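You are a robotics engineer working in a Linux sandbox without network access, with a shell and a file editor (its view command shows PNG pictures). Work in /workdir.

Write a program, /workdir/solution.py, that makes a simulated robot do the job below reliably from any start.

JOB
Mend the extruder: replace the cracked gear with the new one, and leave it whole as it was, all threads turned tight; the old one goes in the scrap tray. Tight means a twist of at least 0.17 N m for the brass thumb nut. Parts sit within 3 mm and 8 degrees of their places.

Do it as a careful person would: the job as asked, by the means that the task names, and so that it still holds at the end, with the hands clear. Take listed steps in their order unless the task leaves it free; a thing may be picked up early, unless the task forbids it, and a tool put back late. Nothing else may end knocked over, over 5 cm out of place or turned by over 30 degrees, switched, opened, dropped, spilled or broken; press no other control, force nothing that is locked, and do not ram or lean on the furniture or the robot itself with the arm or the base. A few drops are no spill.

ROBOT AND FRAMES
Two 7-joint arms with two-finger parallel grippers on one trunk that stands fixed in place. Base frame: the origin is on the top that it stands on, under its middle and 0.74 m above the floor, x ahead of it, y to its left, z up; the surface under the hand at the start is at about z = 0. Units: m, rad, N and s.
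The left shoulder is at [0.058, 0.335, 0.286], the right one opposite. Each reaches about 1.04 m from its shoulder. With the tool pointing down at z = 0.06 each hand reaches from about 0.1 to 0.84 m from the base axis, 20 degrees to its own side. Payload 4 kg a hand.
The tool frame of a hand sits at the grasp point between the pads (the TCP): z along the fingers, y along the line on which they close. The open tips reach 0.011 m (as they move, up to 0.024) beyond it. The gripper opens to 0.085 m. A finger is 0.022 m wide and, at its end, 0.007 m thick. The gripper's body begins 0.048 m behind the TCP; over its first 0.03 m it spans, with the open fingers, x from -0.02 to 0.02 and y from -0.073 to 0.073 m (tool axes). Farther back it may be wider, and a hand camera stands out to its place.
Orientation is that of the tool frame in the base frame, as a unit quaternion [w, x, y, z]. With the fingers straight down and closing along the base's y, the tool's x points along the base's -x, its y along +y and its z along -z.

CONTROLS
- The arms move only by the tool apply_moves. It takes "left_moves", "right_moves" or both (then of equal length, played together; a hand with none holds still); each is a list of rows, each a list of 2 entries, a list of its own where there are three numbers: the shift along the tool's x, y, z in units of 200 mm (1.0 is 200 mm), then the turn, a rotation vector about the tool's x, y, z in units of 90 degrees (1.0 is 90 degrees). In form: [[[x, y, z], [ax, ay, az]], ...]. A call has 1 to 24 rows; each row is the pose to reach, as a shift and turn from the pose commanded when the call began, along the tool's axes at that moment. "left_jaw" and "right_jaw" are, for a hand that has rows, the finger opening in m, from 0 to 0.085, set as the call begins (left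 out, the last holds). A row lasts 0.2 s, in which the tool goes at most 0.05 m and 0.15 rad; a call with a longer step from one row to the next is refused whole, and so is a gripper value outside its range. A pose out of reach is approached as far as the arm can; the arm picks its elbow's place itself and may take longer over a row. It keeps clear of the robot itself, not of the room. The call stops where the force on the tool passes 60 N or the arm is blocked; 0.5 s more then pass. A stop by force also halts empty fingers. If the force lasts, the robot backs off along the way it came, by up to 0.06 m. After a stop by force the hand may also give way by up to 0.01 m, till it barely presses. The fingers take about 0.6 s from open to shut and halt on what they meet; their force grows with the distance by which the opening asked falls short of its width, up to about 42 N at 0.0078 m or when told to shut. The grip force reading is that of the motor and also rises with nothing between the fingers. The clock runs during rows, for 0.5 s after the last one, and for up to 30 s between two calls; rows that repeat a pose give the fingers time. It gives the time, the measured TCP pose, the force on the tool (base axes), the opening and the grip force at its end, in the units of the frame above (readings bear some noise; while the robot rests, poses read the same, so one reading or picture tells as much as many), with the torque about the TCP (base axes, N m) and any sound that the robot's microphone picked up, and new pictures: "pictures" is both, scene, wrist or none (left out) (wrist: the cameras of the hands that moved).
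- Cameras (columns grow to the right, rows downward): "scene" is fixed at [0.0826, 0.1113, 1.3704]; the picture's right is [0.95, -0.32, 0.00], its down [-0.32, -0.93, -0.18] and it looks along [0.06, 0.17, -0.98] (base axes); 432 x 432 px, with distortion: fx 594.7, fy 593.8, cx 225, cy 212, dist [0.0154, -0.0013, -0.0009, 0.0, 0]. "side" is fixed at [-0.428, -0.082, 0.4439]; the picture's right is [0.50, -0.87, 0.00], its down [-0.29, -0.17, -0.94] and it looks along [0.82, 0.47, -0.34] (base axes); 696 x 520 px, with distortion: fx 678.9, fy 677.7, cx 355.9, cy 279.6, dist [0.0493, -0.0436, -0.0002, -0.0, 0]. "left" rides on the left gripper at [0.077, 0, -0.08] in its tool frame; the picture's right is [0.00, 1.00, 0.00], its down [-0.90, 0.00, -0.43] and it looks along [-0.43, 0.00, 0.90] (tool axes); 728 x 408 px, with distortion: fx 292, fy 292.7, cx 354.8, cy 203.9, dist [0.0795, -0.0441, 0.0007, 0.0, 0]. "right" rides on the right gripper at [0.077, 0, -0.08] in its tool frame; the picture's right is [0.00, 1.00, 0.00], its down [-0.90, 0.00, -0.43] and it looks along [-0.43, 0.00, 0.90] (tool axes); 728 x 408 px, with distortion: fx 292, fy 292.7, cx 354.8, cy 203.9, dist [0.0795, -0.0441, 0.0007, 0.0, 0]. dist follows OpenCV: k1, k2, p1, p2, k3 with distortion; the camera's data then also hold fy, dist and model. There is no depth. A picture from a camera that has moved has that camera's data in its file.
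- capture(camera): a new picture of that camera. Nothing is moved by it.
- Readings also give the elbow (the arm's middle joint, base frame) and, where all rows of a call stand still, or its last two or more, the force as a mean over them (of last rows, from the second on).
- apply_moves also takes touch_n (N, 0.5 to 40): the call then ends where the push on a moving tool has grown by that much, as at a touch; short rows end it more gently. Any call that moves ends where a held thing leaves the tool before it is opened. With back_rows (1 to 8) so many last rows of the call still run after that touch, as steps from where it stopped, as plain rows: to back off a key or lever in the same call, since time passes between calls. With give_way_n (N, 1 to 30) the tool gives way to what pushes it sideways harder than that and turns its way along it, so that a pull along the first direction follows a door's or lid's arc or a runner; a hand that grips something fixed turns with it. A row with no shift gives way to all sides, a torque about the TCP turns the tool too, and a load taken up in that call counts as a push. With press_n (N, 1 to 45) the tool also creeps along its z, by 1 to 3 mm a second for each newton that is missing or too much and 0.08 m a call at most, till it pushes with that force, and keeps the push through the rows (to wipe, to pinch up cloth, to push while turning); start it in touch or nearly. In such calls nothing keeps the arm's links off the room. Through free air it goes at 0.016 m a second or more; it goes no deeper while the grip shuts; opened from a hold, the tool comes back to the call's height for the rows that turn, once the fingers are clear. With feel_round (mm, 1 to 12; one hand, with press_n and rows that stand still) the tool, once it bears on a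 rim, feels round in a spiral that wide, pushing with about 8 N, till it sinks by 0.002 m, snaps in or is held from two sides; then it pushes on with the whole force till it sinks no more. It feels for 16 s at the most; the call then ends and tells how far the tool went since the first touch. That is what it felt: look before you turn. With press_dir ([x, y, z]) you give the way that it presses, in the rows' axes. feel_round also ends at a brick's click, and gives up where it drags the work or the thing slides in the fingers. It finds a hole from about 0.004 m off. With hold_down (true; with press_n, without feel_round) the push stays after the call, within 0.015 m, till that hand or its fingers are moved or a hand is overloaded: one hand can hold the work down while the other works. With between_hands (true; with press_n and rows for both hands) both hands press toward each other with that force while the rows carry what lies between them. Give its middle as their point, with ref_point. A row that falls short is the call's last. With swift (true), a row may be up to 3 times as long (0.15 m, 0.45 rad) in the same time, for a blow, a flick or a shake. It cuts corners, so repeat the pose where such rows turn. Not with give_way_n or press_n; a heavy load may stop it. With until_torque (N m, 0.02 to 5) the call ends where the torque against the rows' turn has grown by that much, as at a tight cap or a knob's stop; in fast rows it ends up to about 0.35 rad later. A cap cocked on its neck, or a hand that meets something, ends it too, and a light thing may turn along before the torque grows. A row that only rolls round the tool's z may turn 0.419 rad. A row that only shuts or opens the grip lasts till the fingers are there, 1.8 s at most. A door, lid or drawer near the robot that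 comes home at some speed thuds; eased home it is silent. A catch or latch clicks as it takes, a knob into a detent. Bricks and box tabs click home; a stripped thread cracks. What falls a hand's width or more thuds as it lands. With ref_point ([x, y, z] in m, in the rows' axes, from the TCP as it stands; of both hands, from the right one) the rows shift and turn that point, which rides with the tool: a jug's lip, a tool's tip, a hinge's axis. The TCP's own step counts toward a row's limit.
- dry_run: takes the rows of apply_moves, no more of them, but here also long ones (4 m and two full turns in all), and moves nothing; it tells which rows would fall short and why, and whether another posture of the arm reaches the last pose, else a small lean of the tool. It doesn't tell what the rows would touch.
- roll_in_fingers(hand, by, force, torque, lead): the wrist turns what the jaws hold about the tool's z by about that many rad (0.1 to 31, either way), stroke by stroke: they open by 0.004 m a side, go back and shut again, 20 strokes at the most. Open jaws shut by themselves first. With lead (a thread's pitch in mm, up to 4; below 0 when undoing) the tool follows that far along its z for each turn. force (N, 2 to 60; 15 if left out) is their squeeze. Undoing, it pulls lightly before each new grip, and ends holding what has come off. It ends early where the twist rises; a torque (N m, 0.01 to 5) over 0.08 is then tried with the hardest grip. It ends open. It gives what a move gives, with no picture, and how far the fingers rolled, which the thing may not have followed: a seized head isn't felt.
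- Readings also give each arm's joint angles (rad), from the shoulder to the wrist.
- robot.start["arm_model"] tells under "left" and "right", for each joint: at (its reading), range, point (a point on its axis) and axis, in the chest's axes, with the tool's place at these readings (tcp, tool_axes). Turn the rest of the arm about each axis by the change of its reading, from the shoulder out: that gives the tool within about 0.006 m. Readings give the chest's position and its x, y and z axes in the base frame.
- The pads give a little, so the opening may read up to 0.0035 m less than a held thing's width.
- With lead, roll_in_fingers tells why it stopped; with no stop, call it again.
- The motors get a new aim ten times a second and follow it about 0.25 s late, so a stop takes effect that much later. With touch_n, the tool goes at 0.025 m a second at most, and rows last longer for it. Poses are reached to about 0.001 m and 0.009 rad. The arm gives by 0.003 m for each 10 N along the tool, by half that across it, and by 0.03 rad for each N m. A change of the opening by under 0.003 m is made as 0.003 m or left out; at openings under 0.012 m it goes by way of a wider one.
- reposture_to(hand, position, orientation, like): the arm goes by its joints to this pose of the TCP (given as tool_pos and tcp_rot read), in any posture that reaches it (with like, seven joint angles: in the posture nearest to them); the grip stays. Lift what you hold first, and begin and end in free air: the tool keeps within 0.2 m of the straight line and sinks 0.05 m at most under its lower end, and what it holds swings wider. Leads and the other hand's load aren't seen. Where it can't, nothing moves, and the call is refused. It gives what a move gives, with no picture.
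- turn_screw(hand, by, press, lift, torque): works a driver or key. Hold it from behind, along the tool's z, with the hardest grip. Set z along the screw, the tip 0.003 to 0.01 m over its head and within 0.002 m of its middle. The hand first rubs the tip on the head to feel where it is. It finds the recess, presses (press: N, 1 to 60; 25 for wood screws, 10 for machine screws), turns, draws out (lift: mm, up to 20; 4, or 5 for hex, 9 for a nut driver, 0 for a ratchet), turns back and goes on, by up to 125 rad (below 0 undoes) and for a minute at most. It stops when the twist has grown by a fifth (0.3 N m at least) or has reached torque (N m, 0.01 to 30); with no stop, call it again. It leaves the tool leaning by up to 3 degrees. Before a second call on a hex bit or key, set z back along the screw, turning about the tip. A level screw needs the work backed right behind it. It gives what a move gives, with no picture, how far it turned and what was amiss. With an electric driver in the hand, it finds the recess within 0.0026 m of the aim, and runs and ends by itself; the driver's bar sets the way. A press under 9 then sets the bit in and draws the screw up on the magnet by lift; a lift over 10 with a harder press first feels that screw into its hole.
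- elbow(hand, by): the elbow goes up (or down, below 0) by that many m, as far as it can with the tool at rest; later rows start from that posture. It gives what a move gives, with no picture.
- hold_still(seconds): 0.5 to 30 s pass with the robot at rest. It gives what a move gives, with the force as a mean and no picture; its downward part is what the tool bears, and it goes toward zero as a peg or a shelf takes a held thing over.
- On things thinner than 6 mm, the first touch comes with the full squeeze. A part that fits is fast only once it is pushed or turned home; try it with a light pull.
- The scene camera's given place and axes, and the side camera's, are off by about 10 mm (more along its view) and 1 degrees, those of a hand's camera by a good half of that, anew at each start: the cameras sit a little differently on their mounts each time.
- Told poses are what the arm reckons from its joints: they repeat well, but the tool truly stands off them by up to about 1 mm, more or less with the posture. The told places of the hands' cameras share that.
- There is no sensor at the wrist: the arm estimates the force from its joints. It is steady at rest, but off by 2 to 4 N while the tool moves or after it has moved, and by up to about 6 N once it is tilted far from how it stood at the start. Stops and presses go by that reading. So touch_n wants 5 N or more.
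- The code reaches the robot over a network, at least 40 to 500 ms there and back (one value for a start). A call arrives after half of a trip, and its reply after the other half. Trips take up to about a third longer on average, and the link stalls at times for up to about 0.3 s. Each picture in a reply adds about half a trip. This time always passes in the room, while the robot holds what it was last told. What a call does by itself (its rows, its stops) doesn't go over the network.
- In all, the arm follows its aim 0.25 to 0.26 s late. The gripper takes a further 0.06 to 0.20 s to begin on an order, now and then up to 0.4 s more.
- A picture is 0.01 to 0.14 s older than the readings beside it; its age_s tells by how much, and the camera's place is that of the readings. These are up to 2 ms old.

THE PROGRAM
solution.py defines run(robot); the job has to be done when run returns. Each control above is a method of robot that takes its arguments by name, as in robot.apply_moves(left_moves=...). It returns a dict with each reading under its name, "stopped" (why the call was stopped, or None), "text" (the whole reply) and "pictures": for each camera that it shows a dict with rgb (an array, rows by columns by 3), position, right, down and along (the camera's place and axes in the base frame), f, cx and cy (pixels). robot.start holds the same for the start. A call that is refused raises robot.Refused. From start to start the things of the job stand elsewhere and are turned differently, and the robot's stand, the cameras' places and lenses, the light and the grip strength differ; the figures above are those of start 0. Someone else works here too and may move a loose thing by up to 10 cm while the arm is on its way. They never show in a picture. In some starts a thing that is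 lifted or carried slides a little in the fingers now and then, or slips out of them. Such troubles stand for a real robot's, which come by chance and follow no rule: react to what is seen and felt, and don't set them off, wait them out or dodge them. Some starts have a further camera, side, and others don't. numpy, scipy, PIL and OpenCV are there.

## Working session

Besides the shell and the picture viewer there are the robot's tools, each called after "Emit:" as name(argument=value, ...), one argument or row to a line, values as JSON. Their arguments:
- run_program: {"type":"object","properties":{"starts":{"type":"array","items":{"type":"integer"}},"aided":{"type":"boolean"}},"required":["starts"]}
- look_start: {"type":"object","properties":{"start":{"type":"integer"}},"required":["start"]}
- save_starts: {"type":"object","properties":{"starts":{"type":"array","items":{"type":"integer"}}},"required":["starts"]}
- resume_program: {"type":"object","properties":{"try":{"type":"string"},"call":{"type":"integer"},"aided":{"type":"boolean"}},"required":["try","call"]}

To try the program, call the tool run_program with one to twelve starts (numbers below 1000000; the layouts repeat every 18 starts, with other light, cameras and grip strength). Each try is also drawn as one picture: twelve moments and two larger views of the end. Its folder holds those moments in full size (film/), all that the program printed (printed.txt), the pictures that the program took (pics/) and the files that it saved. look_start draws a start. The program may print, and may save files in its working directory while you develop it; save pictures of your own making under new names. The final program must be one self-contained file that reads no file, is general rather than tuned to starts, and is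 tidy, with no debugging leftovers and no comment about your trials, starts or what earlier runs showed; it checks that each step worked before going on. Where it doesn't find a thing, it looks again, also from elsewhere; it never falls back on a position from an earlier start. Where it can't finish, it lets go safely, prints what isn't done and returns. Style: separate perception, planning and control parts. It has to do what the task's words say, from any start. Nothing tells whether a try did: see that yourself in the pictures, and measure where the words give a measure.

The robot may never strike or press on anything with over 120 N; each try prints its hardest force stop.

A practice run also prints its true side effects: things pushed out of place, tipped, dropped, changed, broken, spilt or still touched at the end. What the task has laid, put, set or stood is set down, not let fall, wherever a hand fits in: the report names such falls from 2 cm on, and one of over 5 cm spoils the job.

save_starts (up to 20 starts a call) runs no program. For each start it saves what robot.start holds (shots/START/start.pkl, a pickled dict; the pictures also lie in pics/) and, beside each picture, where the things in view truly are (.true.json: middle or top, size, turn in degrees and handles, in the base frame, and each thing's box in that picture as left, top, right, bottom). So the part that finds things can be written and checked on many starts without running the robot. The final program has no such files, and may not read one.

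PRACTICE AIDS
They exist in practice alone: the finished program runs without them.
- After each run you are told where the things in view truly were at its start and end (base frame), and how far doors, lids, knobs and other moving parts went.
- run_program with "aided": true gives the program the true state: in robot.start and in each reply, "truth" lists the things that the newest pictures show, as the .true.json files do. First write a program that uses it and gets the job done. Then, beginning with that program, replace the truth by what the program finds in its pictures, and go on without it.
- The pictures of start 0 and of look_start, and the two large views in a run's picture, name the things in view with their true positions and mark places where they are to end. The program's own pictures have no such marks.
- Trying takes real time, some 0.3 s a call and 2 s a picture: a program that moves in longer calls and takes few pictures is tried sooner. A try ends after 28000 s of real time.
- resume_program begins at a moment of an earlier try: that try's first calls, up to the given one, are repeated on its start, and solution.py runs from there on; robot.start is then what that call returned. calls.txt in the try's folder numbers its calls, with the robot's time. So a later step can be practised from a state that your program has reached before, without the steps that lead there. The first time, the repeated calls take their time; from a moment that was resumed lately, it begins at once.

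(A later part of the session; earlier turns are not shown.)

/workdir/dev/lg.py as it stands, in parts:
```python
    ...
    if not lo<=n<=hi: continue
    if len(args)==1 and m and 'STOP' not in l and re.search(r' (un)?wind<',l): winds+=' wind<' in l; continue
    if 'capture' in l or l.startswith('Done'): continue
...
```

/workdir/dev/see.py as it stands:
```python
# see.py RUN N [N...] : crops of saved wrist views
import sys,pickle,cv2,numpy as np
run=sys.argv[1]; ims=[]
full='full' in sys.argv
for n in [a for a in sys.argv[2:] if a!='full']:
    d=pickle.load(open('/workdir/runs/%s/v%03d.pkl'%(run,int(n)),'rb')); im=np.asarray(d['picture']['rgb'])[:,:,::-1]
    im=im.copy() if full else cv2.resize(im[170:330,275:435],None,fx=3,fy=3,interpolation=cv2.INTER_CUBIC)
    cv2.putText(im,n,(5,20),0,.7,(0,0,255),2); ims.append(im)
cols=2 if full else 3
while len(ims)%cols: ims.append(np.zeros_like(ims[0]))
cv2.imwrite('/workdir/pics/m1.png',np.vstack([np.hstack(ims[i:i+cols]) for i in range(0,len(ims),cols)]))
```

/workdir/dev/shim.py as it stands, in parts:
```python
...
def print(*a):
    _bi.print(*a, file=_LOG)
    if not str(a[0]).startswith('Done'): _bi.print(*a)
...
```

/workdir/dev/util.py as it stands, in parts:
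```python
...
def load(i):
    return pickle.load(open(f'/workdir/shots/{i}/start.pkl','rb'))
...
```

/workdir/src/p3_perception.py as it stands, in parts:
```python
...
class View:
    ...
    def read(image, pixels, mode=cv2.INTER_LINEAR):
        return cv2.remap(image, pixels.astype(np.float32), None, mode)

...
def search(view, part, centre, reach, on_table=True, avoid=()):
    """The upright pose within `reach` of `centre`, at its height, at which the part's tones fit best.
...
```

```bash
cd /workdir && python - <<'E'
s=open('dev/lg.py').read()
s=s.replace("re.search(r' (un)?wind<',l): winds+=' wind<' in l; continue","re.search(r' play<(swing<)?wind',l): winds+=' play<wind<' in l; continue")
open('dev/lg.py','w').write(s)
E
python dev/lg.py 025_start16 165 263 | cut -c1-190
```

```text
#165 t338.7 r go<put_on<fit_new_gear n1 p[0.0749 0.1646 0.1151] y58.2 l-0.3 o0.0140 g44 F[0.8, 0.4, 0.6] q7 -0.57
#166 t341.5 r descend<put_on<fit_new_gear n9 p[0.0751 0.164 0.078 ] y58.2 l-0.5 o0.0140 g44 F[1.4, 2.7, 2.7] q7 -0.58 STOP row 9: touch
#167 t342.8 r set_jaw<release<put_on n1 j0.025 p[0.0751 0.164 0.0779] y58.2 l-0.5 o0.0248 g0 F[1.4, 2.9, 2.3] q7 -0.58
#168 t343.6 r go<put_on<fit_new_gear n1 p[0.0748 0.1642 0.108 ] y58.3 l0.1 o0.0248 g0 F[1.3, 1.0, 1.1] q7 -0.57
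 sits_at new gear 0.61 moved [-0.1 0.1 0. ] in hand [ 1.1 0.4 69. ] ERR [-0.4 -0.2 -0. ] yaw -0.4 
=== step 6 begins after call 169
#171 t346.4 r go<travel<hover n5 j0.047 p[0.241 0.1502 0.1134] y45.0 l0.1 o0.0468 g0 F[-1.1, 1.3, -0.2] q7 -0.44
 search idler bridge reach 0.035 score 0.94 [0.241 0.1509 0. ]
 locate idler bridge 0.85 [0.2407 0.1505 0. ] ERR [-0.3 0.5 0. ] yaw 0.0 
#173 t347.9 r go<grasp<fetch n2 p[0.2403 0.1507 0.0724] y45.0 l0.0 o0.0468 g0 F[0.0, 3.1, 2.9] q7 -0.44
#174 t349.7 r descend<close_on<grasp n6 p[0.2414 0.1503 0.0425] y45.0 l0.0 o0.0468 g0 F[0.3, 1.4, 1.3] q7 -0.44
#175 t351.1 r set_jaw<close_on<grasp n1 j0.0 p[0.2405 0.1499 0.0427] y45.2 l-0.3 o0.0356 g44 F[-0.1, 1.1, 0.9] q7 -0.44
 take_measured idler bridge 0.68 moved [-0.2 -0.4 0. ] in hand [-0.1 0.1 42.7] ERR [-0.4 1.1 -0. ] yaw -0.3 
#177 t352.2 r go<fetch<fetch_for n1 p[0.2405 0.1503 0.0833] y45.0 l-0.3 o0.0356 g44 F[2.0, 1.2, 0.1] q7 -0.45
#179 t354.2 r go<travel<put_on n5 p[0.1219 0.165 0.1284] y45.9 l-0.7 o0.0000 g31 F[-0.1, -0.4, 1.0] q7 -0.68 STOP row 4: the held thing left the tool
 TROUBLE Dropped the idler bridge slipped out of the fingers
#180 t355.1 r set_jaw<empty_hands<recover n1 j0.0 p[0.1223 0.1655 0.1284] y45.9 l-0.7 o0.0000 g31 F[-1.0, -0.1, 1.1] q7 -0.67
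#181 t356.6 r ease_up<empty_hands<recover n4 {'touch_n': 13} p[0.1216 0.1653 0.1483] y45.9 l-0.7 o0.0000 g31 F[0.2, 0.6, -0.6] q7 -0.67
#183 t359.4 r go<travel<travel_to_any n7 p[0.1076 0.1662 0.2009] y-7.5 l0.1 o0.0000 g32 F[2.1, 1.4, -0.1] q7 -1.51
 search idler bridge reach 0.25 score 0.66 [0.1804 0.156 0. ]
 search idler bridge reach 0.11 score 0.89 [0.1826 0.1607 0.038 ]
#186 t361.9 r go<travel<travel_to_any n3 p[0.166 0.1596 0.1295] y-13.7 l0.2 o0.0000 g32 F[1.8, 1.7, -0.3] q7 -1.47
#189 t365.8 r go<travel<travel_to_any n12 p[0.1776 0.142 0.1301] y76.4 l-0.3 o0.0000 g31 F[-0.4, 0.5, 0.9] q7 -0.12
#192 t369.7 r go<travel<travel_to_any n12 p[0.1947 0.1522 0.1296] y166.1 l-0.1 o0.0000 g31 F[0.6, 1.7, 0.2] q7 1.22
 posture idler bridge 0.74 [187, 190, 193] [0.1819 0.1609 0.0175] tilt 2 low -1.3 ERR [-0.1 -0.1 0.5] yaw 179.0 
#195 t400.6 r go<travel<hover n17 j0.047 p[0.1818 0.161 0.113 ] y35.6 l-0.1 o0.0475 g0 F[1.0, 0.5, 1.1] q7 -0.72
 search idler bridge reach 0.035 score 0.72 [0.1819 0.1617 0. ]
 locate idler bridge 0.91 [0.1817 0.1613 0. ] ERR [-0.3 0.3 0. ] yaw 0.1 
#198 t402.3 r go<travel<hover n1 j0.047 p[0.1822 0.1609 0.1132] y37.2 l-0.0 o0.0475 g0 F[1.7, 0.5, 0.9] q7 -0.69
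 search idler bridge reach 0.035 score 0.76 [0.1817 0.1613 0. ]
 locate idler bridge 0.82 [0.1816 0.1612 0. ] ERR [-0.4 0.2 0. ] yaw 0.1 
#200 t403.7 r go<grasp<fetch n2 p[0.181 0.1606 0.0719] y37.2 l-0.1 o0.0475 g0 F[1.4, -0.1, 1.5] q7 -0.69
#201 t405.6 r descend<close_on<grasp n6 p[0.1812 0.1609 0.0533] y37.2 l-0.1 o0.0475 g0 F[0.9, 1.3, 2.0] q7 -0.70 STOP row 6: touch
#202 t406.8 r descend<close_on<grasp n3 p[0.181 0.161 0.0533] y37.2 l-0.1 o0.0475 g0 F[0.5, 1.3, 1.9] q7 -0.70 STOP row 2: touch
#203 t407.9 r go<close_on<grasp n2 p[0.1825 0.1621 0.1128] y37.2 l-0.0 o0.0475 g0 F[1.7, 2.0, 2.1] q7 -0.70
#205 t409.2 r go<travel<hover n1 j0.047 p[0.1815 0.1609 0.1124] y36.7 l-0.0 o0.0475 g0 F[1.4, 1.8, 1.6] q7 -0.70
 search idler bridge reach 0.035 score 0.74 [0.1816 0.1612 0. ]
 locate idler bridge 0.71 [0.1816 0.1613 0. ] ERR [-0.4 0.3 0. ] yaw 0.1 
#207 t410.6 r go<grasp<fetch n2 p[0.1812 0.162 0.0727] y37.2 l0.4 o0.0475 g0 F[1.2, 0.4, 1.1] q7 -0.69
#208 t412.4 r descend<close_on<grasp n6 p[0.1815 0.1609 0.0533] y37.2 l-0.0 o0.0475 g0 F[1.4, 1.0, 3.1] q7 -0.70 STOP row 6: touch
#209 t413.6 r descend<close_on<grasp n3 p[0.1814 0.161 0.0533] y37.2 l-0.0 o0.0475 g0 F[0.9, 0.8, 2.1] q7 -0.70 STOP row 3: touch
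#210 t414.7 r go<close_on<grasp n2 p[0.1813 0.1615 0.1125] y36.7 l0.1 o0.0475 g0 F[1.6, 2.0, 0.9] q7 -0.70
#212 t416.0 r go<travel<hover n1 j0.047 p[0.1815 0.1615 0.1125] y37.2 l0.2 o0.0475 g0 F[1.2, 1.7, 1.4] q7 -0.70
 search idler bridge reach 0.035 score 0.75 [0.1816 0.1613 0. ]
 locate idler bridge 0.84 [0.1815 0.161 0. ] ERR [-0.5 -0. 0. ] yaw -0.0 
#214 t417.4 r go<grasp<fetch n2 p[0.1823 0.161 0.0726] y37.2 l-0.3 o0.0475 g0 F[1.3, 0.3, 2.5] q7 -0.71
#215 t419.4 r descend<close_on<grasp n6 p[0.1814 0.1607 0.0531] y36.8 l0.0 o0.0475 g0 F[2.5, 0.0, 2.4] q7 -0.70 STOP row 6: touch
#216 t420.5 r descend<close_on<grasp n3 p[0.1811 0.161 0.0531] y36.8 l0.0 o0.0475 g0 F[2.4, 0.4, 2.1] q7 -0.70 STOP row 2: touch
#217 t421.6 r go<close_on<grasp n2 p[0.1817 0.1606 0.1124] y36.8 l-0.4 o0.0475 g0 F[1.1, 1.8, 0.9] q7 -0.71
#219 t422.9 r go<travel<hover n1 j0.047 p[0.1809 0.1613 0.1135] y36.8 l0.2 o0.0475 g0 F[0.7, 2.2, 0.5] q7 -0.70
 search idler bridge reach 0.035 score 0.73 [0.1821 0.161 0. ]
 locate idler bridge 0.88 [0.1818 0.1612 0. ] ERR [-0.2 0.2 -0. ] yaw 0.0 
#221 t424.4 r go<grasp<fetch n2 p[0.182 0.1605 0.0719] y37.4 l0.1 o0.0475 g0 F[2.1, 1.1, 2.2] q7 -0.69
#222 t426.3 r descend<close_on<grasp n6 p[0.1815 0.1613 0.0531] y36.8 l0.0 o0.0475 g0 F[1.0, 1.4, 2.8] q7 -0.70 STOP row 6: touch
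#223 t427.5 r descend<close_on<grasp n3 p[0.1815 0.1614 0.0531] y37.0 l0.1 o0.0475 g0 F[0.9, 1.8, 2.7] q7 -0.70 STOP row 2: touch
#224 t428.5 r go<close_on<grasp n2 p[0.1814 0.1622 0.1131] y37.0 l-0.3 o0.0475 g0 F[-0.5, 2.1, 0.9] q7 -0.72
#226 t429.9 r go<travel<hover n1 j0.047 p[0.1821 0.1613 0.1125] y37.0 l0.0 o0.0475 g0 F[0.6, 1.5, 1.4] q7 -0.70
 search idler bridge reach 0.035 score 0.74 [0.1818 0.1612 0. ]
 locate idler bridge 0.84 [0.1816 0.161 0. ] ERR [-0.4 0. 0. ] yaw 0.0 
#228 t431.3 r go<grasp<fetch n2 p[0.1811 0.1605 0.0722] y37.0 l0.1 o0.0475 g0 F[-0.9, 3.5, 2.6] q7 -0.71
#229 t433.2 r descend<close_on<grasp n6 p[0.1819 0.1609 0.0532] y37.0 l-0.0 o0.0475 g0 F[-0.6, 1.6, 3.5] q7 -0.70 STOP row 6: touch
#230 t434.4 r descend<close_on<grasp n3 p[0.1818 0.1608 0.0533] y37.0 l0.1 o0.0475 g0 F[-0.2, 1.9, 2.4] q7 -0.70 STOP row 2: touch
#231 t435.5 r go<close_on<grasp n2 p[0.1813 0.1617 0.1125] y37.0 l0.2 o0.0475 g0 F[0.4, 2.1, -0.4] q7 -0.71
#233 t436.8 r go<travel<hover n1 j0.047 p[0.1813 0.161 0.1126] y37.0 l-0.2 o0.0475 g0 F[0.9, 2.9, 0.0] q7 -0.71
 search idler bridge reach 0.035 score 0.75 [0.1816 0.161 0. ]
 locate idler bridge 0.86 [0.1816 0.1612 0. ] ERR [-0.4 0.2 -0. ] yaw 0.1 
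#235 t438.3 r go<grasp<fetch n2 p[0.1817 0.1613 0.0729] y37.4 l-0.1 o0.0475 g0 F[0.6, 1.4, 0.9] q7 -0.70
#236 t440.3 r descend<close_on<grasp n7 p[0.1815 0.1616 0.053 ] y37.0 l-0.0 o0.0475 g0 F[2.3, 2.2, 1.6] q7 -0.70 STOP row 7: touch
#237 t441.6 r descend<close_on<grasp n3 p[0.1815 0.1615 0.0531] y37.0 l0.1 o0.0475 g1 F[1.4, 2.5, 1.3] q7 -0.70 STOP row 3: touch
#238 t442.6 r go<close_on<grasp n2 p[0.1821 0.161 0.1128] y37.0 l-0.3 o0.0475 g0 F[1.0, 0.6, -0.8] q7 -0.71
#240 t444.1 r go<travel<hover n1 j0.047 p[0.1807 0.1616 0.113 ] y37.0 l0.3 o0.0475 g0 F[1.1, 1.6, -0.1] q7 -0.71
 search idler bridge reach 0.035 score 0.73 [0.1816 0.1612 0. ]
 locate idler bridge 0.83 [0.1816 0.1611 0. ] ERR [-0.4 0.1 0. ] yaw 0.0 
#242 t445.5 r go<grasp<fetch n2 p[0.1817 0.1611 0.0723] y37.0 l0.1 o0.0475 g0 F[0.8, 0.9, 0.4] q7 -0.70
#243 t447.4 r descend<close_on<grasp n6 p[0.1821 0.1617 0.053 ] y37.4 l-0.3 o0.0475 g0 F[0.5, 0.4, 0.7] q7 -0.70 STOP row 6: touch
#244 t448.7 r descend<close_on<grasp n3 p[0.1819 0.1618 0.0528] y37.2 l-0.1 o0.0475 g0 F[1.1, 0.5, 0.3] q7 -0.70 STOP row 3: touch
#245 t449.8 r go<close_on<grasp n2 p[0.1818 0.161 0.1136] y36.7 l-0.3 o0.0475 g0 F[-0.2, 2.0, 0.6] q7 -0.72
#247 t451.2 r go<travel<hover n1 j0.047 p[0.1812 0.1609 0.1123] y37.2 l0.4 o0.0475 g0 F[0.3, 1.5, 1.1] q7 -0.70
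 search idler bridge reach 0.035 score 0.73 [0.1816 0.1611 0. ]
 locate idler bridge 0.77 [0.1817 0.1611 0. ] ERR [-0.3 0.1 0. ] yaw 0.0 
#249 t452.4 r go<grasp<fetch n1 p[0.1823 0.1623 0.0731] y37.2 l0.3 o0.0475 g0 F[1.1, 1.4, 1.3] q7 -0.70
#250 t454.4 r descend<close_on<grasp n7 p[0.1819 0.1608 0.0531] y36.9 l-0.1 o0.0475 g0 F[2.5, 1.2, 2.3] q7 -0.71 STOP row 7: touch
#251 t455.5 r descend<close_on<grasp n3 p[0.1817 0.1611 0.0532] y36.9 l-0.1 o0.0475 g0 F[3.1, 1.5, 2.3] q7 -0.71 STOP row 2: touch
#252 t456.6 r go<close_on<grasp n2 p[0.1814 0.1603 0.1133] y36.9 l-0.2 o0.0475 g0 F[0.4, 0.6, 1.2] q7 -0.71
#254 t457.9 r go<travel<hover n1 j0.047 p[0.1811 0.1615 0.1128] y36.9 l-0.1 o0.0475 g0 F[0.1, 0.9, 1.6] q7 -0.71
 search idler bridge reach 0.035 score 0.70 [0.1817 0.1611 0. ]
 locate idler bridge 0.91 [0.1814 0.1612 0. ] ERR [-0.6 0.2 0. ] yaw 0.1 
#256 t459.3 r go<grasp<fetch n2 p[0.182 0.1615 0.0719] y37.5 l0.1 o0.0475 g0 F[-0.9, 1.6, 0.3] q7 -0.71
#257 t461.1 r descend<close_on<grasp n6 p[0.1813 0.161 0.053 ] y36.9 l-0.0 o0.0475 g0 F[1.1, 2.0, 2.2] q7 -0.71 STOP row 6: touch
#258 t462.4 r descend<close_on<grasp n3 p[0.1813 0.1613 0.0533] y36.8 l0.1 o0.0475 g0 F[1.2, 1.1, 0.4] q7 -0.71 STOP row 3: touch
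#259 t463.4 r go<close_on<grasp n2 p[0.1814 0.1609 0.1131] y37.4 l-0.0 o0.0475 g0 F[-0.4, 1.1, 0.1] q7 -0.70
 TROUBLE Trouble the idler bridge could not be picked up
Stopped while fitting the bridge: the idler bridge could not be picked up.
Not done: fitting the bridge, tightening the second nut, tightening the first nut.
#260 t464.3 r set_jaw<stand_down n1 j0.0475 p[0.1816 0.1608 0.1131] y37.4 l-0.1 o0.0475 g0 F[0.0, 0.9, 0.4] q7 -0.70
#261 t465.2 r go<stand_down n1 p[0.1808 0.1609 0.1434] y37.4 l-0.1 o0.0475 g0 F[0.1, 2.3, 0.8] q7 -0.70
#263 t469.1 r go<retire<stand_down n12 p[0.3764 0.0191 0.3629] y37.4 l-0.0 o0.0475 g0 F[0.8, 1.6, -1.0] q7 -0.18
real 773 s, cpu 52 s, calls 263, pictures 41
```

```bash
cd /workdir && python dev/lg.py 025_start4 q | cut -c1-170; python dev/lg.py 025_start4 372 381
```

```text
=== step 0 begins after call 0
(3) search extruder reach 0.7 score 0.54 ERR [-15.3 -4.2 0. ] yaw -178.3 
(9) locate extruder 0.58 ERR [ 1. -7. -5.3] yaw 180.0 
(13) locate extruder 0.75 ERR [ 3.3 -6.1 -7.3] yaw -0.2 
(16) locate extruder 0.45 ERR [ 1.9 -5.9 -9.2] yaw 0.3 
(19) locate extruder NONE
(22) locate extruder NONE
(25) locate extruder NONE
(28) locate extruder NONE
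(28) calibrate False 7 [0. 0. 0. 0. 0. 0.] [0.0133 0.1486 0. ] 43.24348573723627 ERR [-91.7 -51.4 -0. ] yaw -179.8  [0.02 0.05 0. 0. 0.01 0.01 0. ]
(32) locate extruder 0.66 ERR [-1.5 3.5 -7. ] yaw -179.8 
(36) locate extruder 0.71 ERR [-0.5 5.2 -9.4] yaw -0.3 
(39) locate extruder NONE
(42) locate extruder 0.47 ERR [-0.7 2.6 -2.1] yaw -1.0 
(45) locate extruder 0.65 ERR [-3.7 -4. -6.4] yaw -0.0 
(48) locate extruder NONE
(51) locate extruder NONE
(51) calibrate False 7 [0. 0. 0. 0. 0. 0.] [0.0814 0.2079 0. ] 42.938298919415686 ERR [-23.6 7.9 0. ] yaw 179.9  [0.02 0.01 0.01 0.01 0. 0. 0. ]
(55) locate extruder 0.64 ERR [ 1.8 -7.3 -11.8] yaw -0.1 
(59) locate extruder 0.66 ERR [ 2.9 -6.1 -2.5] yaw -0.1 
(62) locate extruder 0.58 ERR [-0.6 -2.1 4.2] yaw -179.6 
(65) locate extruder 0.68 ERR [ 1.9 -2.5 -0.7] yaw 0.1 
(68) locate extruder 0.67 ERR [-0.3 -0.7 -0.2] yaw 0.0 
(71) locate extruder 0.64 ERR [ 1.5 -0.6 0.3] yaw -0.3 
(74) locate extruder 0.58 ERR [ 0.8 -1.1 0. ] yaw 0.5 
(74) calibrate True 7 [ 4.2 0.7 -13.9 -5.1 4.1 -0.5] [0.1058 0.1991 0. ] -136.84770781486606 ERR [ 0.8 -0.9 -0. ] yaw 0.2  [0.68 0.76 0.59 0.7 0.75 0.75 0.59]
(74) search new gear reach 0.7 score 0.98 ERR [4. 1.5 0. ] yaw -1.0 
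(74) search new gear reach 0.7 score 0.98 ERR [4. 1.5 0. ] yaw -1.0 
(74) search new gear reach 0.7 score 0.98 ERR [4. 1.5 0. ] yaw -1.0 
(74) search new gear reach 0.7 score 0.98 ERR [4. 1.5 0. ] yaw -1.0 
(74) search scrap tray reach 0.7 score 1.00 ERR [ 1.1 2.8 -0. ] yaw -6.9 
(74) search scrap tray reach 0.7 score 1.00 ERR [1.7 2.2 0. ] yaw -5.0 
(74) search scrap tray reach 0.7 score 1.00 ERR [1.4 2.4 0. ] yaw -5.0 
(74) search scrap tray reach 0.7 score 1.00 ERR [1.8 2.4 0. ] yaw -5.0 
=== step 1 begins after call 74
#79 dry try_out<reach_nut<take_off | right hand would fall short: row 18, 19, 20, 21 (row 18: the arm would meet the other arm; short by 0.0 m and 0.087 rad; no clear pos
(79) stroke lean 0 from -99 to 70
(108) take_measured thumb nut 0.71 moved [-0.1 -0.1 0. ] in hand ERR [ 0.4 -0.6 0.4] yaw 0.0 
(117) locate thumb nut 0.64 ERR [ 0.5 -0.7 0. ] yaw -0.0 
   ... 13 winds
=== step 2 begins after call 117
(119) stroke lean 0 from -51 to 145
(149) take_measured thumb nut 0.62 moved [-1. 0.5 0. ] in hand ERR [-0.2 0.1 1.7] yaw -0.0 (true tilt 1)
(159) locate thumb nut 0.70 ERR [ 0.5 -0.3 0. ] yaw -0.0 
   ... 12 winds
=== step 3 begins after call 159
(165) take_measured idler bridge 0.57 moved [-0.3 0.4 0. ] in hand ERR [-0.5 0.6 0. ] yaw -0.2 
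(173) locate idler bridge 0.75 ERR [ 0.8 -0.7 -0. ] yaw -0.0 
=== step 4 begins after call 173
(180) take_measured cracked gear 0.46 moved [-1.1 0.2 0. ] in hand ERR [-0.1 -0.1 -0. ] yaw -0.9 
(184) search scrap tray reach 0.13 score 0.72 ERR [-3.2 -2.8 0. ] yaw 4.5 
(193) search scrap tray reach 0.13 score 1.00 ERR [0.1 0.3 0. ] yaw -4.1 
=== step 5 begins after call 193
(197) locate new gear 0.75 ERR [ 0.5 -1.1 -0. ] yaw -0.7 
(201) take_measured new gear 0.54 moved [-0.2 0.5 0. ] in hand ERR [-0.4 -0.7 0. ] yaw -1.5 
(205) in hand new gear 0.72 change [-0.2 -0.3 -0.7] tilt 0.4 ERR [-0.3 -0.1 -0.3] yaw -1.1 
#209 t415.0 r press<mesh<put_on n5 {'press_n': 5} p[0.0989 0.1933 0.0859] y44.1 l-0.2 o0.0140 g33 F[-2.1, -1.0, 3.2] q7 -0.65
#210 t416.8 r press<mesh<put_on n5 {'press_n': 5} p[0.0989 0.1932 0.0857] y43.7 l-0.6 o0.0140 g33 F[-2.1, -0.8, 3.6] q7 -0.66
#211 t418.6 r press<mesh<put_on n5 {'press_n': 5} p[0.0987 0.1935 0.0854] y44.0 l-0.7 o0.0140 g33 F[-2.0, -2.7, 3.6] q7 -0.67
#212 t420.4 r press<mesh<put_on n5 {'press_n': 5} p[0.0991 0.1933 0.0803] y43.7 l-0.1 o0.0140 g32 F[-3.0, -0.2, 0.4] q7 -0.66
(215) sits_at new gear 0.70 moved [-0.3 0.3 0. ] in hand ERR [-0.3 -0. -0. ] yaw -0.3 
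=== step 6 begins after call 215
(218) locate idler bridge 0.69 ERR [ 1.1 -0.3 0. ] yaw 0.0 
(222) take_measured idler bridge 0.55 moved [-0.3 -0.1 0. ] in hand ERR [ 0.7 -0.4 0. ] yaw -0.0 
(226) in hand idler bridge 0.65 change [ 0.3 -0.2 0.1] tilt 0.4 ERR [-0. 0.5 0.5] yaw -0.2 
(232) sits_at idler bridge 0.39 moved [-0.2 -0.3 0. ] in hand ERR [-0.4 -0.2 -0. ] yaw -0.7 
=== step 7 begins after call 232
(235) locate thumb nut 0.70 ERR [ 0.2 -0.7 0. ] yaw -0.0 
(239) take_measured thumb nut 0.71 moved [-0.1 -0.1 0. ] in hand ERR [-0.3 -0.5 0. ] yaw -0.0 
(243) in hand thumb nut 0.78 change [-0.4 -0.1 0.3] tilt 0.3 ERR [0.5 0.3 0.3] yaw 0.0 (true tilt 1)
(248) sits_at thumb nut 0.70 moved [-0.5 -0.1 0. ] in hand ERR [-0.5 -0.3 -0. ] yaw 0.0 
(282) still -0.53 277 282 true [-101.0] [-110.0]
(291) still 0.88 286 291 true [-110.0] [-110.0]
(298) still 0.92 293 298 true [-110.0] [-111.0]
   ... 13 winds
=== step 8 begins after call 300
(303) locate thumb nut 0.79 ERR [ 0.5 -0.8 0. ] yaw -0.0 
(307) take_measured thumb nut 0.73 moved [-0.3 0.2 0. ] in hand ERR [ 0.1 -0.6 -0. ] yaw 0.0 
(311) in hand thumb nut 0.73 change [ 0.1 -0.1 0.5] tilt 0.2 ERR [0.3 0.2 0.2] yaw 0.0 
(316) sits_at thumb nut 0.57 moved [-0.6 0.7 0. ] in hand ERR [ 0. 0.2 -0. ] yaw 0.0 
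(352) still -0.70 347 352 true [84.0] [72.0]
(361) still 0.22 356 361 true [71.0] [67.0]
(370) still 0.94 365 370 true [67.0] [67.0]
(377) still 0.95 372 377 true [67.0] [66.0]
#381 t806.7 r go<retire<stand_down n12 p[0.3323 0.0524 0.3407] y0.3 l-0.0 o0.0352 g0 F[1.4, 0.8, -0.5] q7 -1.45 STOP row 12: the arm was blocked (upper arm on something o
(381) TROUBLE Blocked the right hand was held up (stopped in row 12 (right hand): the arm was blocked (upper arm on something outside); the commanded pose is now the meas
(381)The right hand stays where it is: the right hand was held up (stopped in row 12 (right hand): the arm was blocked (upper arm on something outside); the commanded pos
(381)real 1241 s, cpu 32 s, calls 381, pictures 68
#373 t792.2 r set_jaw<tighten<screw_on n1 j0.0 p[0.1466 0.2382 0.0999] y2.2 l0.0 o0.0244 g33 F[0.3, 1.3, 1.8] q7 -1.90
#374 t795.2 r play<tighten<screw_on n7 {'until_torque': 0.55} p[0.1471 0.2372 0.0997] y-31.3 l-0.4 o0.0241 g32 F[0.1, 0.7, -1.9] q7 -2.43
#375 t796.4 r set_jaw<tighten<screw_on n1 j0.035 p[0.1471 0.2372 0.0995] y-31.4 l-0.4 o0.0352 g0 F[0.1, -0.2, -2.3] q7 -2.43
#376 t798.4 r play<swing<tighten n5 j0.035 p[0.1469 0.2371 0.0998] y2.2 l0.0 o0.0352 g0 F[1.4, 0.5, -1.0] q7 -2.04
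 still 0.95 372 377 true [67.0] [66.0]
#378 t800.6 r play<swing<screw_on n4 j0.035 p[0.147 0.2376 0.1 ] y-14.7 l-0.0 o0.0352 g0 F[-0.7, 0.4, -2.4] q7 -2.24
#379 t801.6 r go<screw_on<put_nut_on n1 p[0.1468 0.2376 0.1293] y-14.6 l-0.2 o0.0352 g0 F[1.7, 0.0, -1.2] q7 -2.22
#381 t806.7 r go<retire<stand_down n12 p[0.3323 0.0524 0.3407] y0.3 l-0.0 o0.0352 g0 F[1.4, 0.8, -0.5] q7 -1.45 STOP row 12: the arm was blocked (upper arm on something outside)
 TROUBLE Blocked the right hand was held up (stopped in row 12 (right hand): the arm was blocked (upper arm on something outside); the commanded pose is now the measured one)
The right hand stays where it is: the right hand was held up (stopped in row 12 (right hand): the arm was blocked (upper arm on something outside); the commanded pose is now the measured one).
real 1241 s, cpu 32 s, calls 381, pictures 68
```

View /workdir/runs/025_start4/film.png

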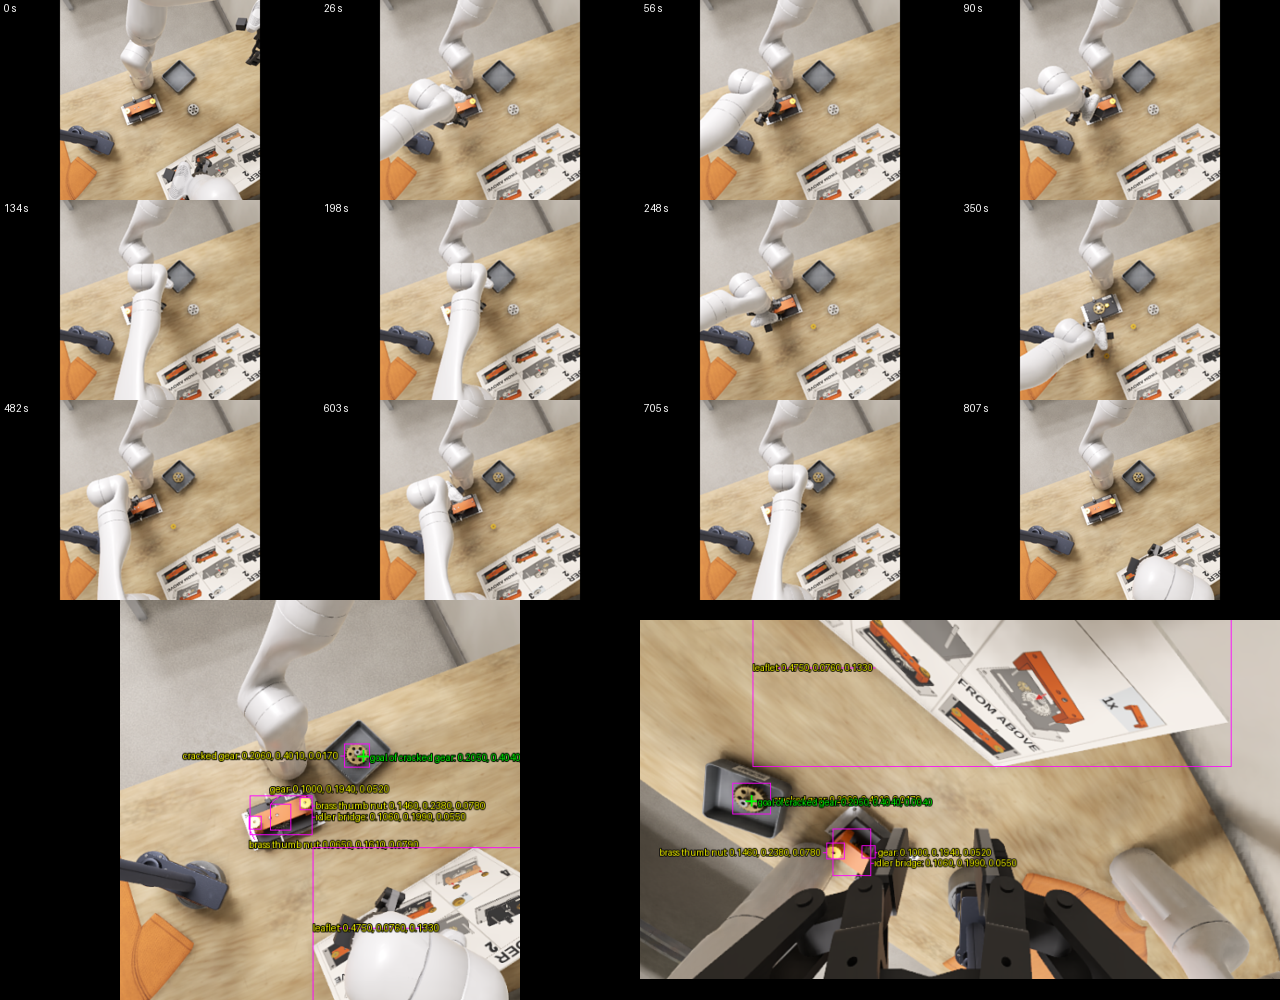

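```bash
cd /workdir && tail -5 runs/025_start4/calls.txt | cut -c1-600; ls runs/025_start4 | grep -v pkl; ls runs/025_start4/film; python dev/see.py 025_start16 199 193 full
```

```text
377 798.7 s capture
378 800.6 s apply_moves
379 801.6 s apply_moves
380 802.7 s dry_run
381 806.7 s apply_moves
calls.txt
film
film.png
log.txt
pics
printed.txt
solution.py
state1.gz
state2.gz
state3.gz
state4.gz
state5.gz
state6.gz
state7.gz
state8.gz
00_0s.png
01_26s.png
02_56s.png
03_90s.png
04_134s.png
05_198s.png
06_248s.png
07_350s.png
08_482s.png
09_603s.png
10_705s.png
11_807s.png
```

View /workdir/pics/m1.png

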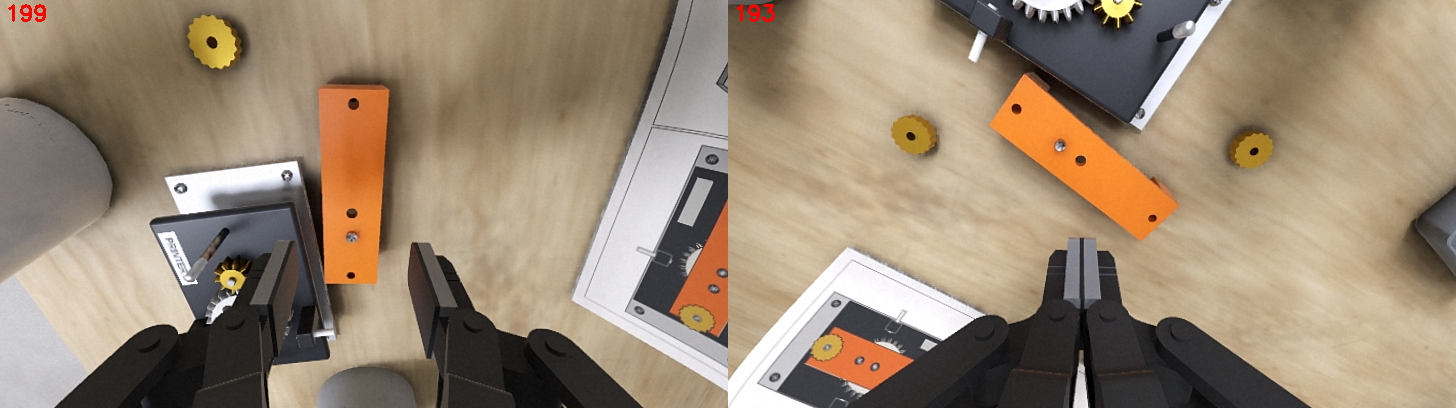

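```bash
cd /workdir && for i in 0 1 2 3 4 5 6 7 8 9 10 11 12 13 14 16 17; do echo -n "$i: "; ls shots/$i/pics | grep png | tr '\n' ' '; echo; done; python - <<'E'
import pickle
for i in [0,1,2,3,4,5,6,7,8,9,10,11,12,13,14,16,17]:
    d=pickle.load(open('/workdir/shots/%d/start.pkl'%i,'rb')); print(i,d['right_tool_pos'],d['right_elbow'],d['left_tool_pos'],d['left_elbow'])
E
```

```text
0: 000_left.png 000_right.png 000_scene.png 000_side.png 
1: 000_left.png 000_right.png 000_scene.png 000_side.png 
2: 000_left.png 000_right.png 000_scene.png 000_side.png 
3: 000_left.png 000_right.png 000_scene.png 000_side.png 
4: 000_left.png 000_right.png 000_scene.png 000_side.png 
5: 000_left.png 000_right.png 000_scene.png 000_side.png 
6: 000_left.png 000_right.png 000_scene.png 000_side.png 
7: 000_left.png 000_right.png 000_scene.png 000_side.png 
8: 000_left.png 000_right.png 000_scene.png 000_side.png 
9: 000_left.png 000_right.png 000_scene.png 000_side.png 
10: 000_left.png 000_right.png 000_scene.png 000_side.png 
11: 000_left.png 000_right.png 000_scene.png 000_side.png 
12: 000_left.png 000_right.png 000_scene.png 000_side.png 
13: 000_left.png 000_right.png 000_scene.png 000_side.png 
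14: 000_left.png 000_right.png 000_scene.png 000_side.png 
16: 000_left.png 000_right.png 000_scene.png 000_side.png 
17: 000_left.png 000_right.png 000_scene.png 000_side.png 
0 [0.3765, 0.0049, 0.2759] [0.1741, -0.218, 0.675] [0.3908, 0.5998, 0.3775] [0.1661, 0.3801, 0.69]
1 [0.3702, 0.0687, 0.3773] [0.1802, -0.18, 0.66] [0.438, 0.6115, 0.3044] [0.2202, 0.3921, 0.67]
2 [0.3751, 0.0239, 0.3721] [0.1701, -0.2151, 0.6751] [0.4062, 0.5849, 0.3177] [0.175, 0.3801, 0.688]
3 [0.3758, 0.0216, 0.3003] [0.1741, -0.2101, 0.673] [0.3986, 0.4533, 0.333] [0.1241, 0.312, 0.7009]
4 [0.3753, 0.0241, 0.2859] [0.176, -0.207, 0.6712] [0.4138, 0.4809, 0.3155] [0.1491, 0.3269, 0.697]
5 [0.3705, 0.0664, 0.347] [0.1811, -0.186, 0.6622] [0.478, 0.5648, 0.3053] [0.2421, 0.3629, 0.6639]
6 [0.3738, 0.04, 0.3542] [0.175, -0.204, 0.6701] [0.4676, 0.5638, 0.328] [0.2308, 0.3592, 0.669]
7 [0.3755, 0.0222, 0.3448] [0.17, -0.2152, 0.6749] [0.3713, 0.5052, 0.3321] [0.112, 0.3378, 0.7032]
8 [0.3759, 0.0174, 0.3251] [0.1699, -0.2171, 0.6759] [0.4131, 0.5595, 0.3482] [0.1728, 0.3598, 0.69]
9 [0.3748, 0.032, 0.2779] [0.18, -0.201, 0.6681] [0.4106, 0.4741, 0.3355] [0.1351, 0.3332, 0.7001]
10 [0.3756, 0.0159, 0.3214] [0.17, -0.218, 0.6759] [0.4027, 0.532, 0.3353] [0.157, 0.343, 0.6948]
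11 [0.3757, 0.0071, 0.316] [0.1669, -0.2223, 0.6779] [0.3734, 0.555, 0.3168] [0.1412, 0.356, 0.698]
12 [0.3719, 0.0571, 0.3047] [0.1761, -0.1841, 0.6629] [0.4226, 0.4633, 0.3304] [0.156, 0.3069, 0.6949]
13 [0.3729, 0.0471, 0.3175] [0.1769, -0.196, 0.6672] [0.4405, 0.61, 0.2707] [0.2121, 0.4131, 0.6689]
14 [0.3705, 0.0625, 0.3192] [0.182, -0.186, 0.662] [0.4054, 0.6214, 0.3478] [0.188, 0.396, 0.6809]
16 [0.3761, 0.0188, 0.3629] [0.166, -0.2149, 0.6769] [0.425, 0.461, 0.3693] [0.1379, 0.3341, 0.6989]
17 [0.3709, 0.0653, 0.3322] [0.1768, -0.182, 0.6619] [0.4169, 0.5307, 0.3001] [0.1781, 0.343, 0.6901]
```

```bash
cd /workdir && python - <<'E'
import cv2,numpy as np,json
ims=[cv2.imread('shots/%d/pics/000_side.png'%i) for i in (4,3,9,16)]
ims=[cv2.resize(im,(696,520)) for im in ims]
cv2.imwrite('pics/m1.png',np.vstack([np.hstack(ims[:2]),np.hstack(ims[2:])]))
for i in (4,3,9,16):
    d=json.load(open('shots/%d/pics/000_side.json'%i)); print(i,d['position'],d['along'])
E
python dev/lg.py 025_start1 q | cut -c1-170 | head -120
```

```text
4 [0.3879, 1.0461, 0.5054] [-0.2426, -0.8894, -0.3874]
3 [-0.6117, 0.3006, 0.4314] [0.9519, 0.0638, -0.2996]
9 [-0.5847, 0.2727, 0.3345] [0.9768, 0.1194, -0.1776]
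16 [-0.4692, -0.0381, 0.5162] [0.8108, 0.4089, -0.4189]
=== step 0 begins after call 0
(3) search extruder reach 0.7 score 0.34 ERR [-24. -18.8 0. ] yaw -179.4 
(9) locate extruder 0.67 ERR [ 0.9 -0.2 -5.8] yaw -0.2 
(13) locate extruder 0.66 ERR [ 0.9 0.7 -3.1] yaw -0.3 
(16) locate extruder 0.70 ERR [-0.4 1.9 0.6] yaw -0.2 
(19) locate extruder NONE
(22) locate extruder 0.61 ERR [1.3 0.4 0.6] yaw -0.1 
(25) locate extruder NONE
(28) locate extruder 0.49 ERR [-0.5 -0.2 0.1] yaw -0.3 
(28) calibrate True 7 [-2.5 2. -8.2 1.4 6.8 -1.6] [0.0425 0.1479 0. ] -128.91143451225884 ERR [-0.5 -0.1 -0. ] yaw 0.1  [0.69 0.7 0.64 0.7 0.66 0.6 0.54]
(28) search new gear reach 0.7 score 0.99 ERR [-3. 1.3 0. ] yaw 1.0 
(28) search new gear reach 0.7 score 0.99 ERR [-3. 1.3 0. ] yaw 1.0 
(28) search new gear reach 0.7 score 1.00 ERR [-3. 1.3 0. ] yaw 1.0 
(28) search scrap tray reach 0.7 score 1.00 ERR [-5.8 -1.8 0. ] yaw -5.5 
(28) search scrap tray reach 0.7 score 1.00 ERR [-5.9 -1.7 0. ] yaw -5.5 
(28) search scrap tray reach 0.7 score 1.00 ERR [-5.5 -1.7 0. ] yaw -5.5 
=== step 1 begins after call 28
#33 dry try_out<reach_nut<take_off | right hand would fall short: row 16, 17, 18 (row 16: the arm would meet the other arm; short by 0.0 m and 0.052 rad; no clear posture
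(33) stroke lean 0 from -92 to 49
(68) take_measured thumb nut 0.54 moved [ 0.1 -0.1 0. ] in hand ERR [ 0.8 -0.6 0.5] yaw -0.0 
(78) locate thumb nut 0.54 ERR [-0.1 -0.5 0. ] yaw -0.0 
   ... 16 winds
=== step 2 begins after call 78
(80) stroke lean 0 from -47 to 149
(110) take_measured thumb nut 0.49 moved [-1.3 0.5 0. ] in hand ERR [-1. -0.2 0.7] yaw 0.0 
(120) locate thumb nut 0.75 ERR [ 0.5 -0. -0. ] yaw 0.0 
   ... 12 winds
=== step 3 begins after call 120
(126) take_measured idler bridge 0.41 moved [0.3 0.3 0. ] in hand ERR [ 0.2 -0.2 0. ] yaw -0.0 
(134) locate idler bridge 0.64 ERR [ 0.2 0.2 -0. ] yaw 0.3 
=== step 4 begins after call 134
(141) take_measured cracked gear 0.65 moved [0. 0.1 0. ] in hand ERR [-0.3 0. 0. ] yaw 0.0 
(145) search scrap tray reach 0.13 score 0.98 ERR [-1.1 3.6 0. ] yaw 2.8 
(153) search scrap tray reach 0.13 score 1.00 ERR [-0. -0.8 0. ] yaw -89.6 
=== step 5 begins after call 153
(156) locate new gear 0.63 ERR [ 0.3 -0.8 0. ] yaw -0.0 
(160) take_measured new gear 0.51 moved [0. 0.8 0. ] in hand ERR [0.5 0. 0. ] yaw -0.3 
(164) in hand new gear 0.64 change [-0. -0.6 0.1] tilt 1.1 ERR [-0.2 -0.5 0. ] yaw -0.5 
(170) sits_at new gear 0.65 moved [-0.1 0. 0. ] in hand ERR [ 0.4 -0.3 -0. ] yaw 0.2 
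=== step 6 begins after call 170
(173) locate idler bridge 0.68 ERR [0.5 0.4 0. ] yaw 0.4 
(177) take_measured idler bridge 0.54 moved [ 0.2 -0.1 0. ] in hand ERR [ 0.2 -0.4 0. ] yaw 0.2 
(181) in hand idler bridge 0.41 change [ 0.1 0.4 -3.1] tilt 0.4 ERR [0.8 0.5 0.2] yaw -0.8 
(189) locate idler bridge 0.57 ERR [ 0.2 -0.4 0. ] yaw 0.1 
(193) take_measured idler bridge 0.52 moved [0.3 0.4 0. ] in hand ERR [0.3 0.1 0. ] yaw 0.1 
(197) in hand idler bridge 0.65 change [ 0.2 0.3 -0.3] tilt 0.4 ERR [ 0.8 -0.4 -0.3] yaw -0.4 
(203) sits_at idler bridge 0.56 moved [0.1 0.2 0. ] in hand ERR [ 0.6 0.1 -0. ] yaw 0.1 
=== step 7 begins after call 203
(206) locate thumb nut 0.70 ERR [ 0.1 -0.4 0. ] yaw -0.0 
(210) take_measured thumb nut 0.66 moved [-0.2 0.1 0. ] in hand ERR [-0.3 -0.4 -0. ] yaw -0.0 
(214) in hand thumb nut 0.68 change [ 0.2 0. -0.1] tilt 0.1 ERR [ 0.2 -0.4 -0. ] yaw 0.0 
(219) sits_at thumb nut 0.77 moved [ 0.1 -0.1 0. ] in hand ERR [ 0.4 -0.7 -0. ] yaw 0.0 
(253) still -0.83 248 253 true [-46.0] [-56.0]
(262) still 0.95 257 262 true [-56.0] [-56.0]
(269) still 0.92 264 269 true [-56.0] [-57.0]
   ... 13 winds
=== step 8 begins after call 271
(274) locate thumb nut 0.71 ERR [-0.3 -0. -0. ] yaw 0.0 
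(278) take_measured thumb nut 0.63 moved [ 0.2 -0.2 0. ] in hand ERR [ 0.8 -0.2 0. ] yaw -0.0 
(279) TROUBLE Dropped the thumb nut slipped out of the fingers
#280 t534.7 r set_jaw<empty_hands<recover n1 j0.0 p[0.2026 0.1882 0.0683] y74.9 l-0.1 o0.0000 g26 F[-0.5, -0.6, -1.0] q7 -0.58 STOP row 1: the held thing left the tool
(293) posture thumb nut 0.82 [287, 290, 293] [0.2372 0.1659 0.0065] tilt 175 low -1.4
(316) posture thumb nut 0.76 [310, 313, 316] [0.136 0.0569 0.009 ] tilt 6 low 1.4 ERR [-0. -0.1 2. ] yaw -0.0 
(319) locate thumb nut 0.79 ERR [0. 0. 0.] yaw -0.0 
(323) take_measured thumb nut 0.68 moved [0.3 0.3 0. ] in hand ERR [ 0.6 0.2 -0. ] yaw -0.0 
(327) in hand thumb nut 0.59 change [-0.1 0.1 -0.4] tilt 0.1 ERR [-0.4 -0.1 -0.3] yaw 0.0 (true tilt 1)
(332) sits_at thumb nut 0.57 moved [ 0.3 -0.1 0. ] in hand ERR [ 0. -0.7 -0. ] yaw -0.0 
(374) still -0.80 369 374 true [-63.0] [-74.0]
(383) still 0.91 378 383 true [-74.0] [-75.0]
(390) still 0.93 385 390 true [-75.0] [-75.0]
(394)real 1212 s, cpu 41 s, calls 394, pictures 61
```

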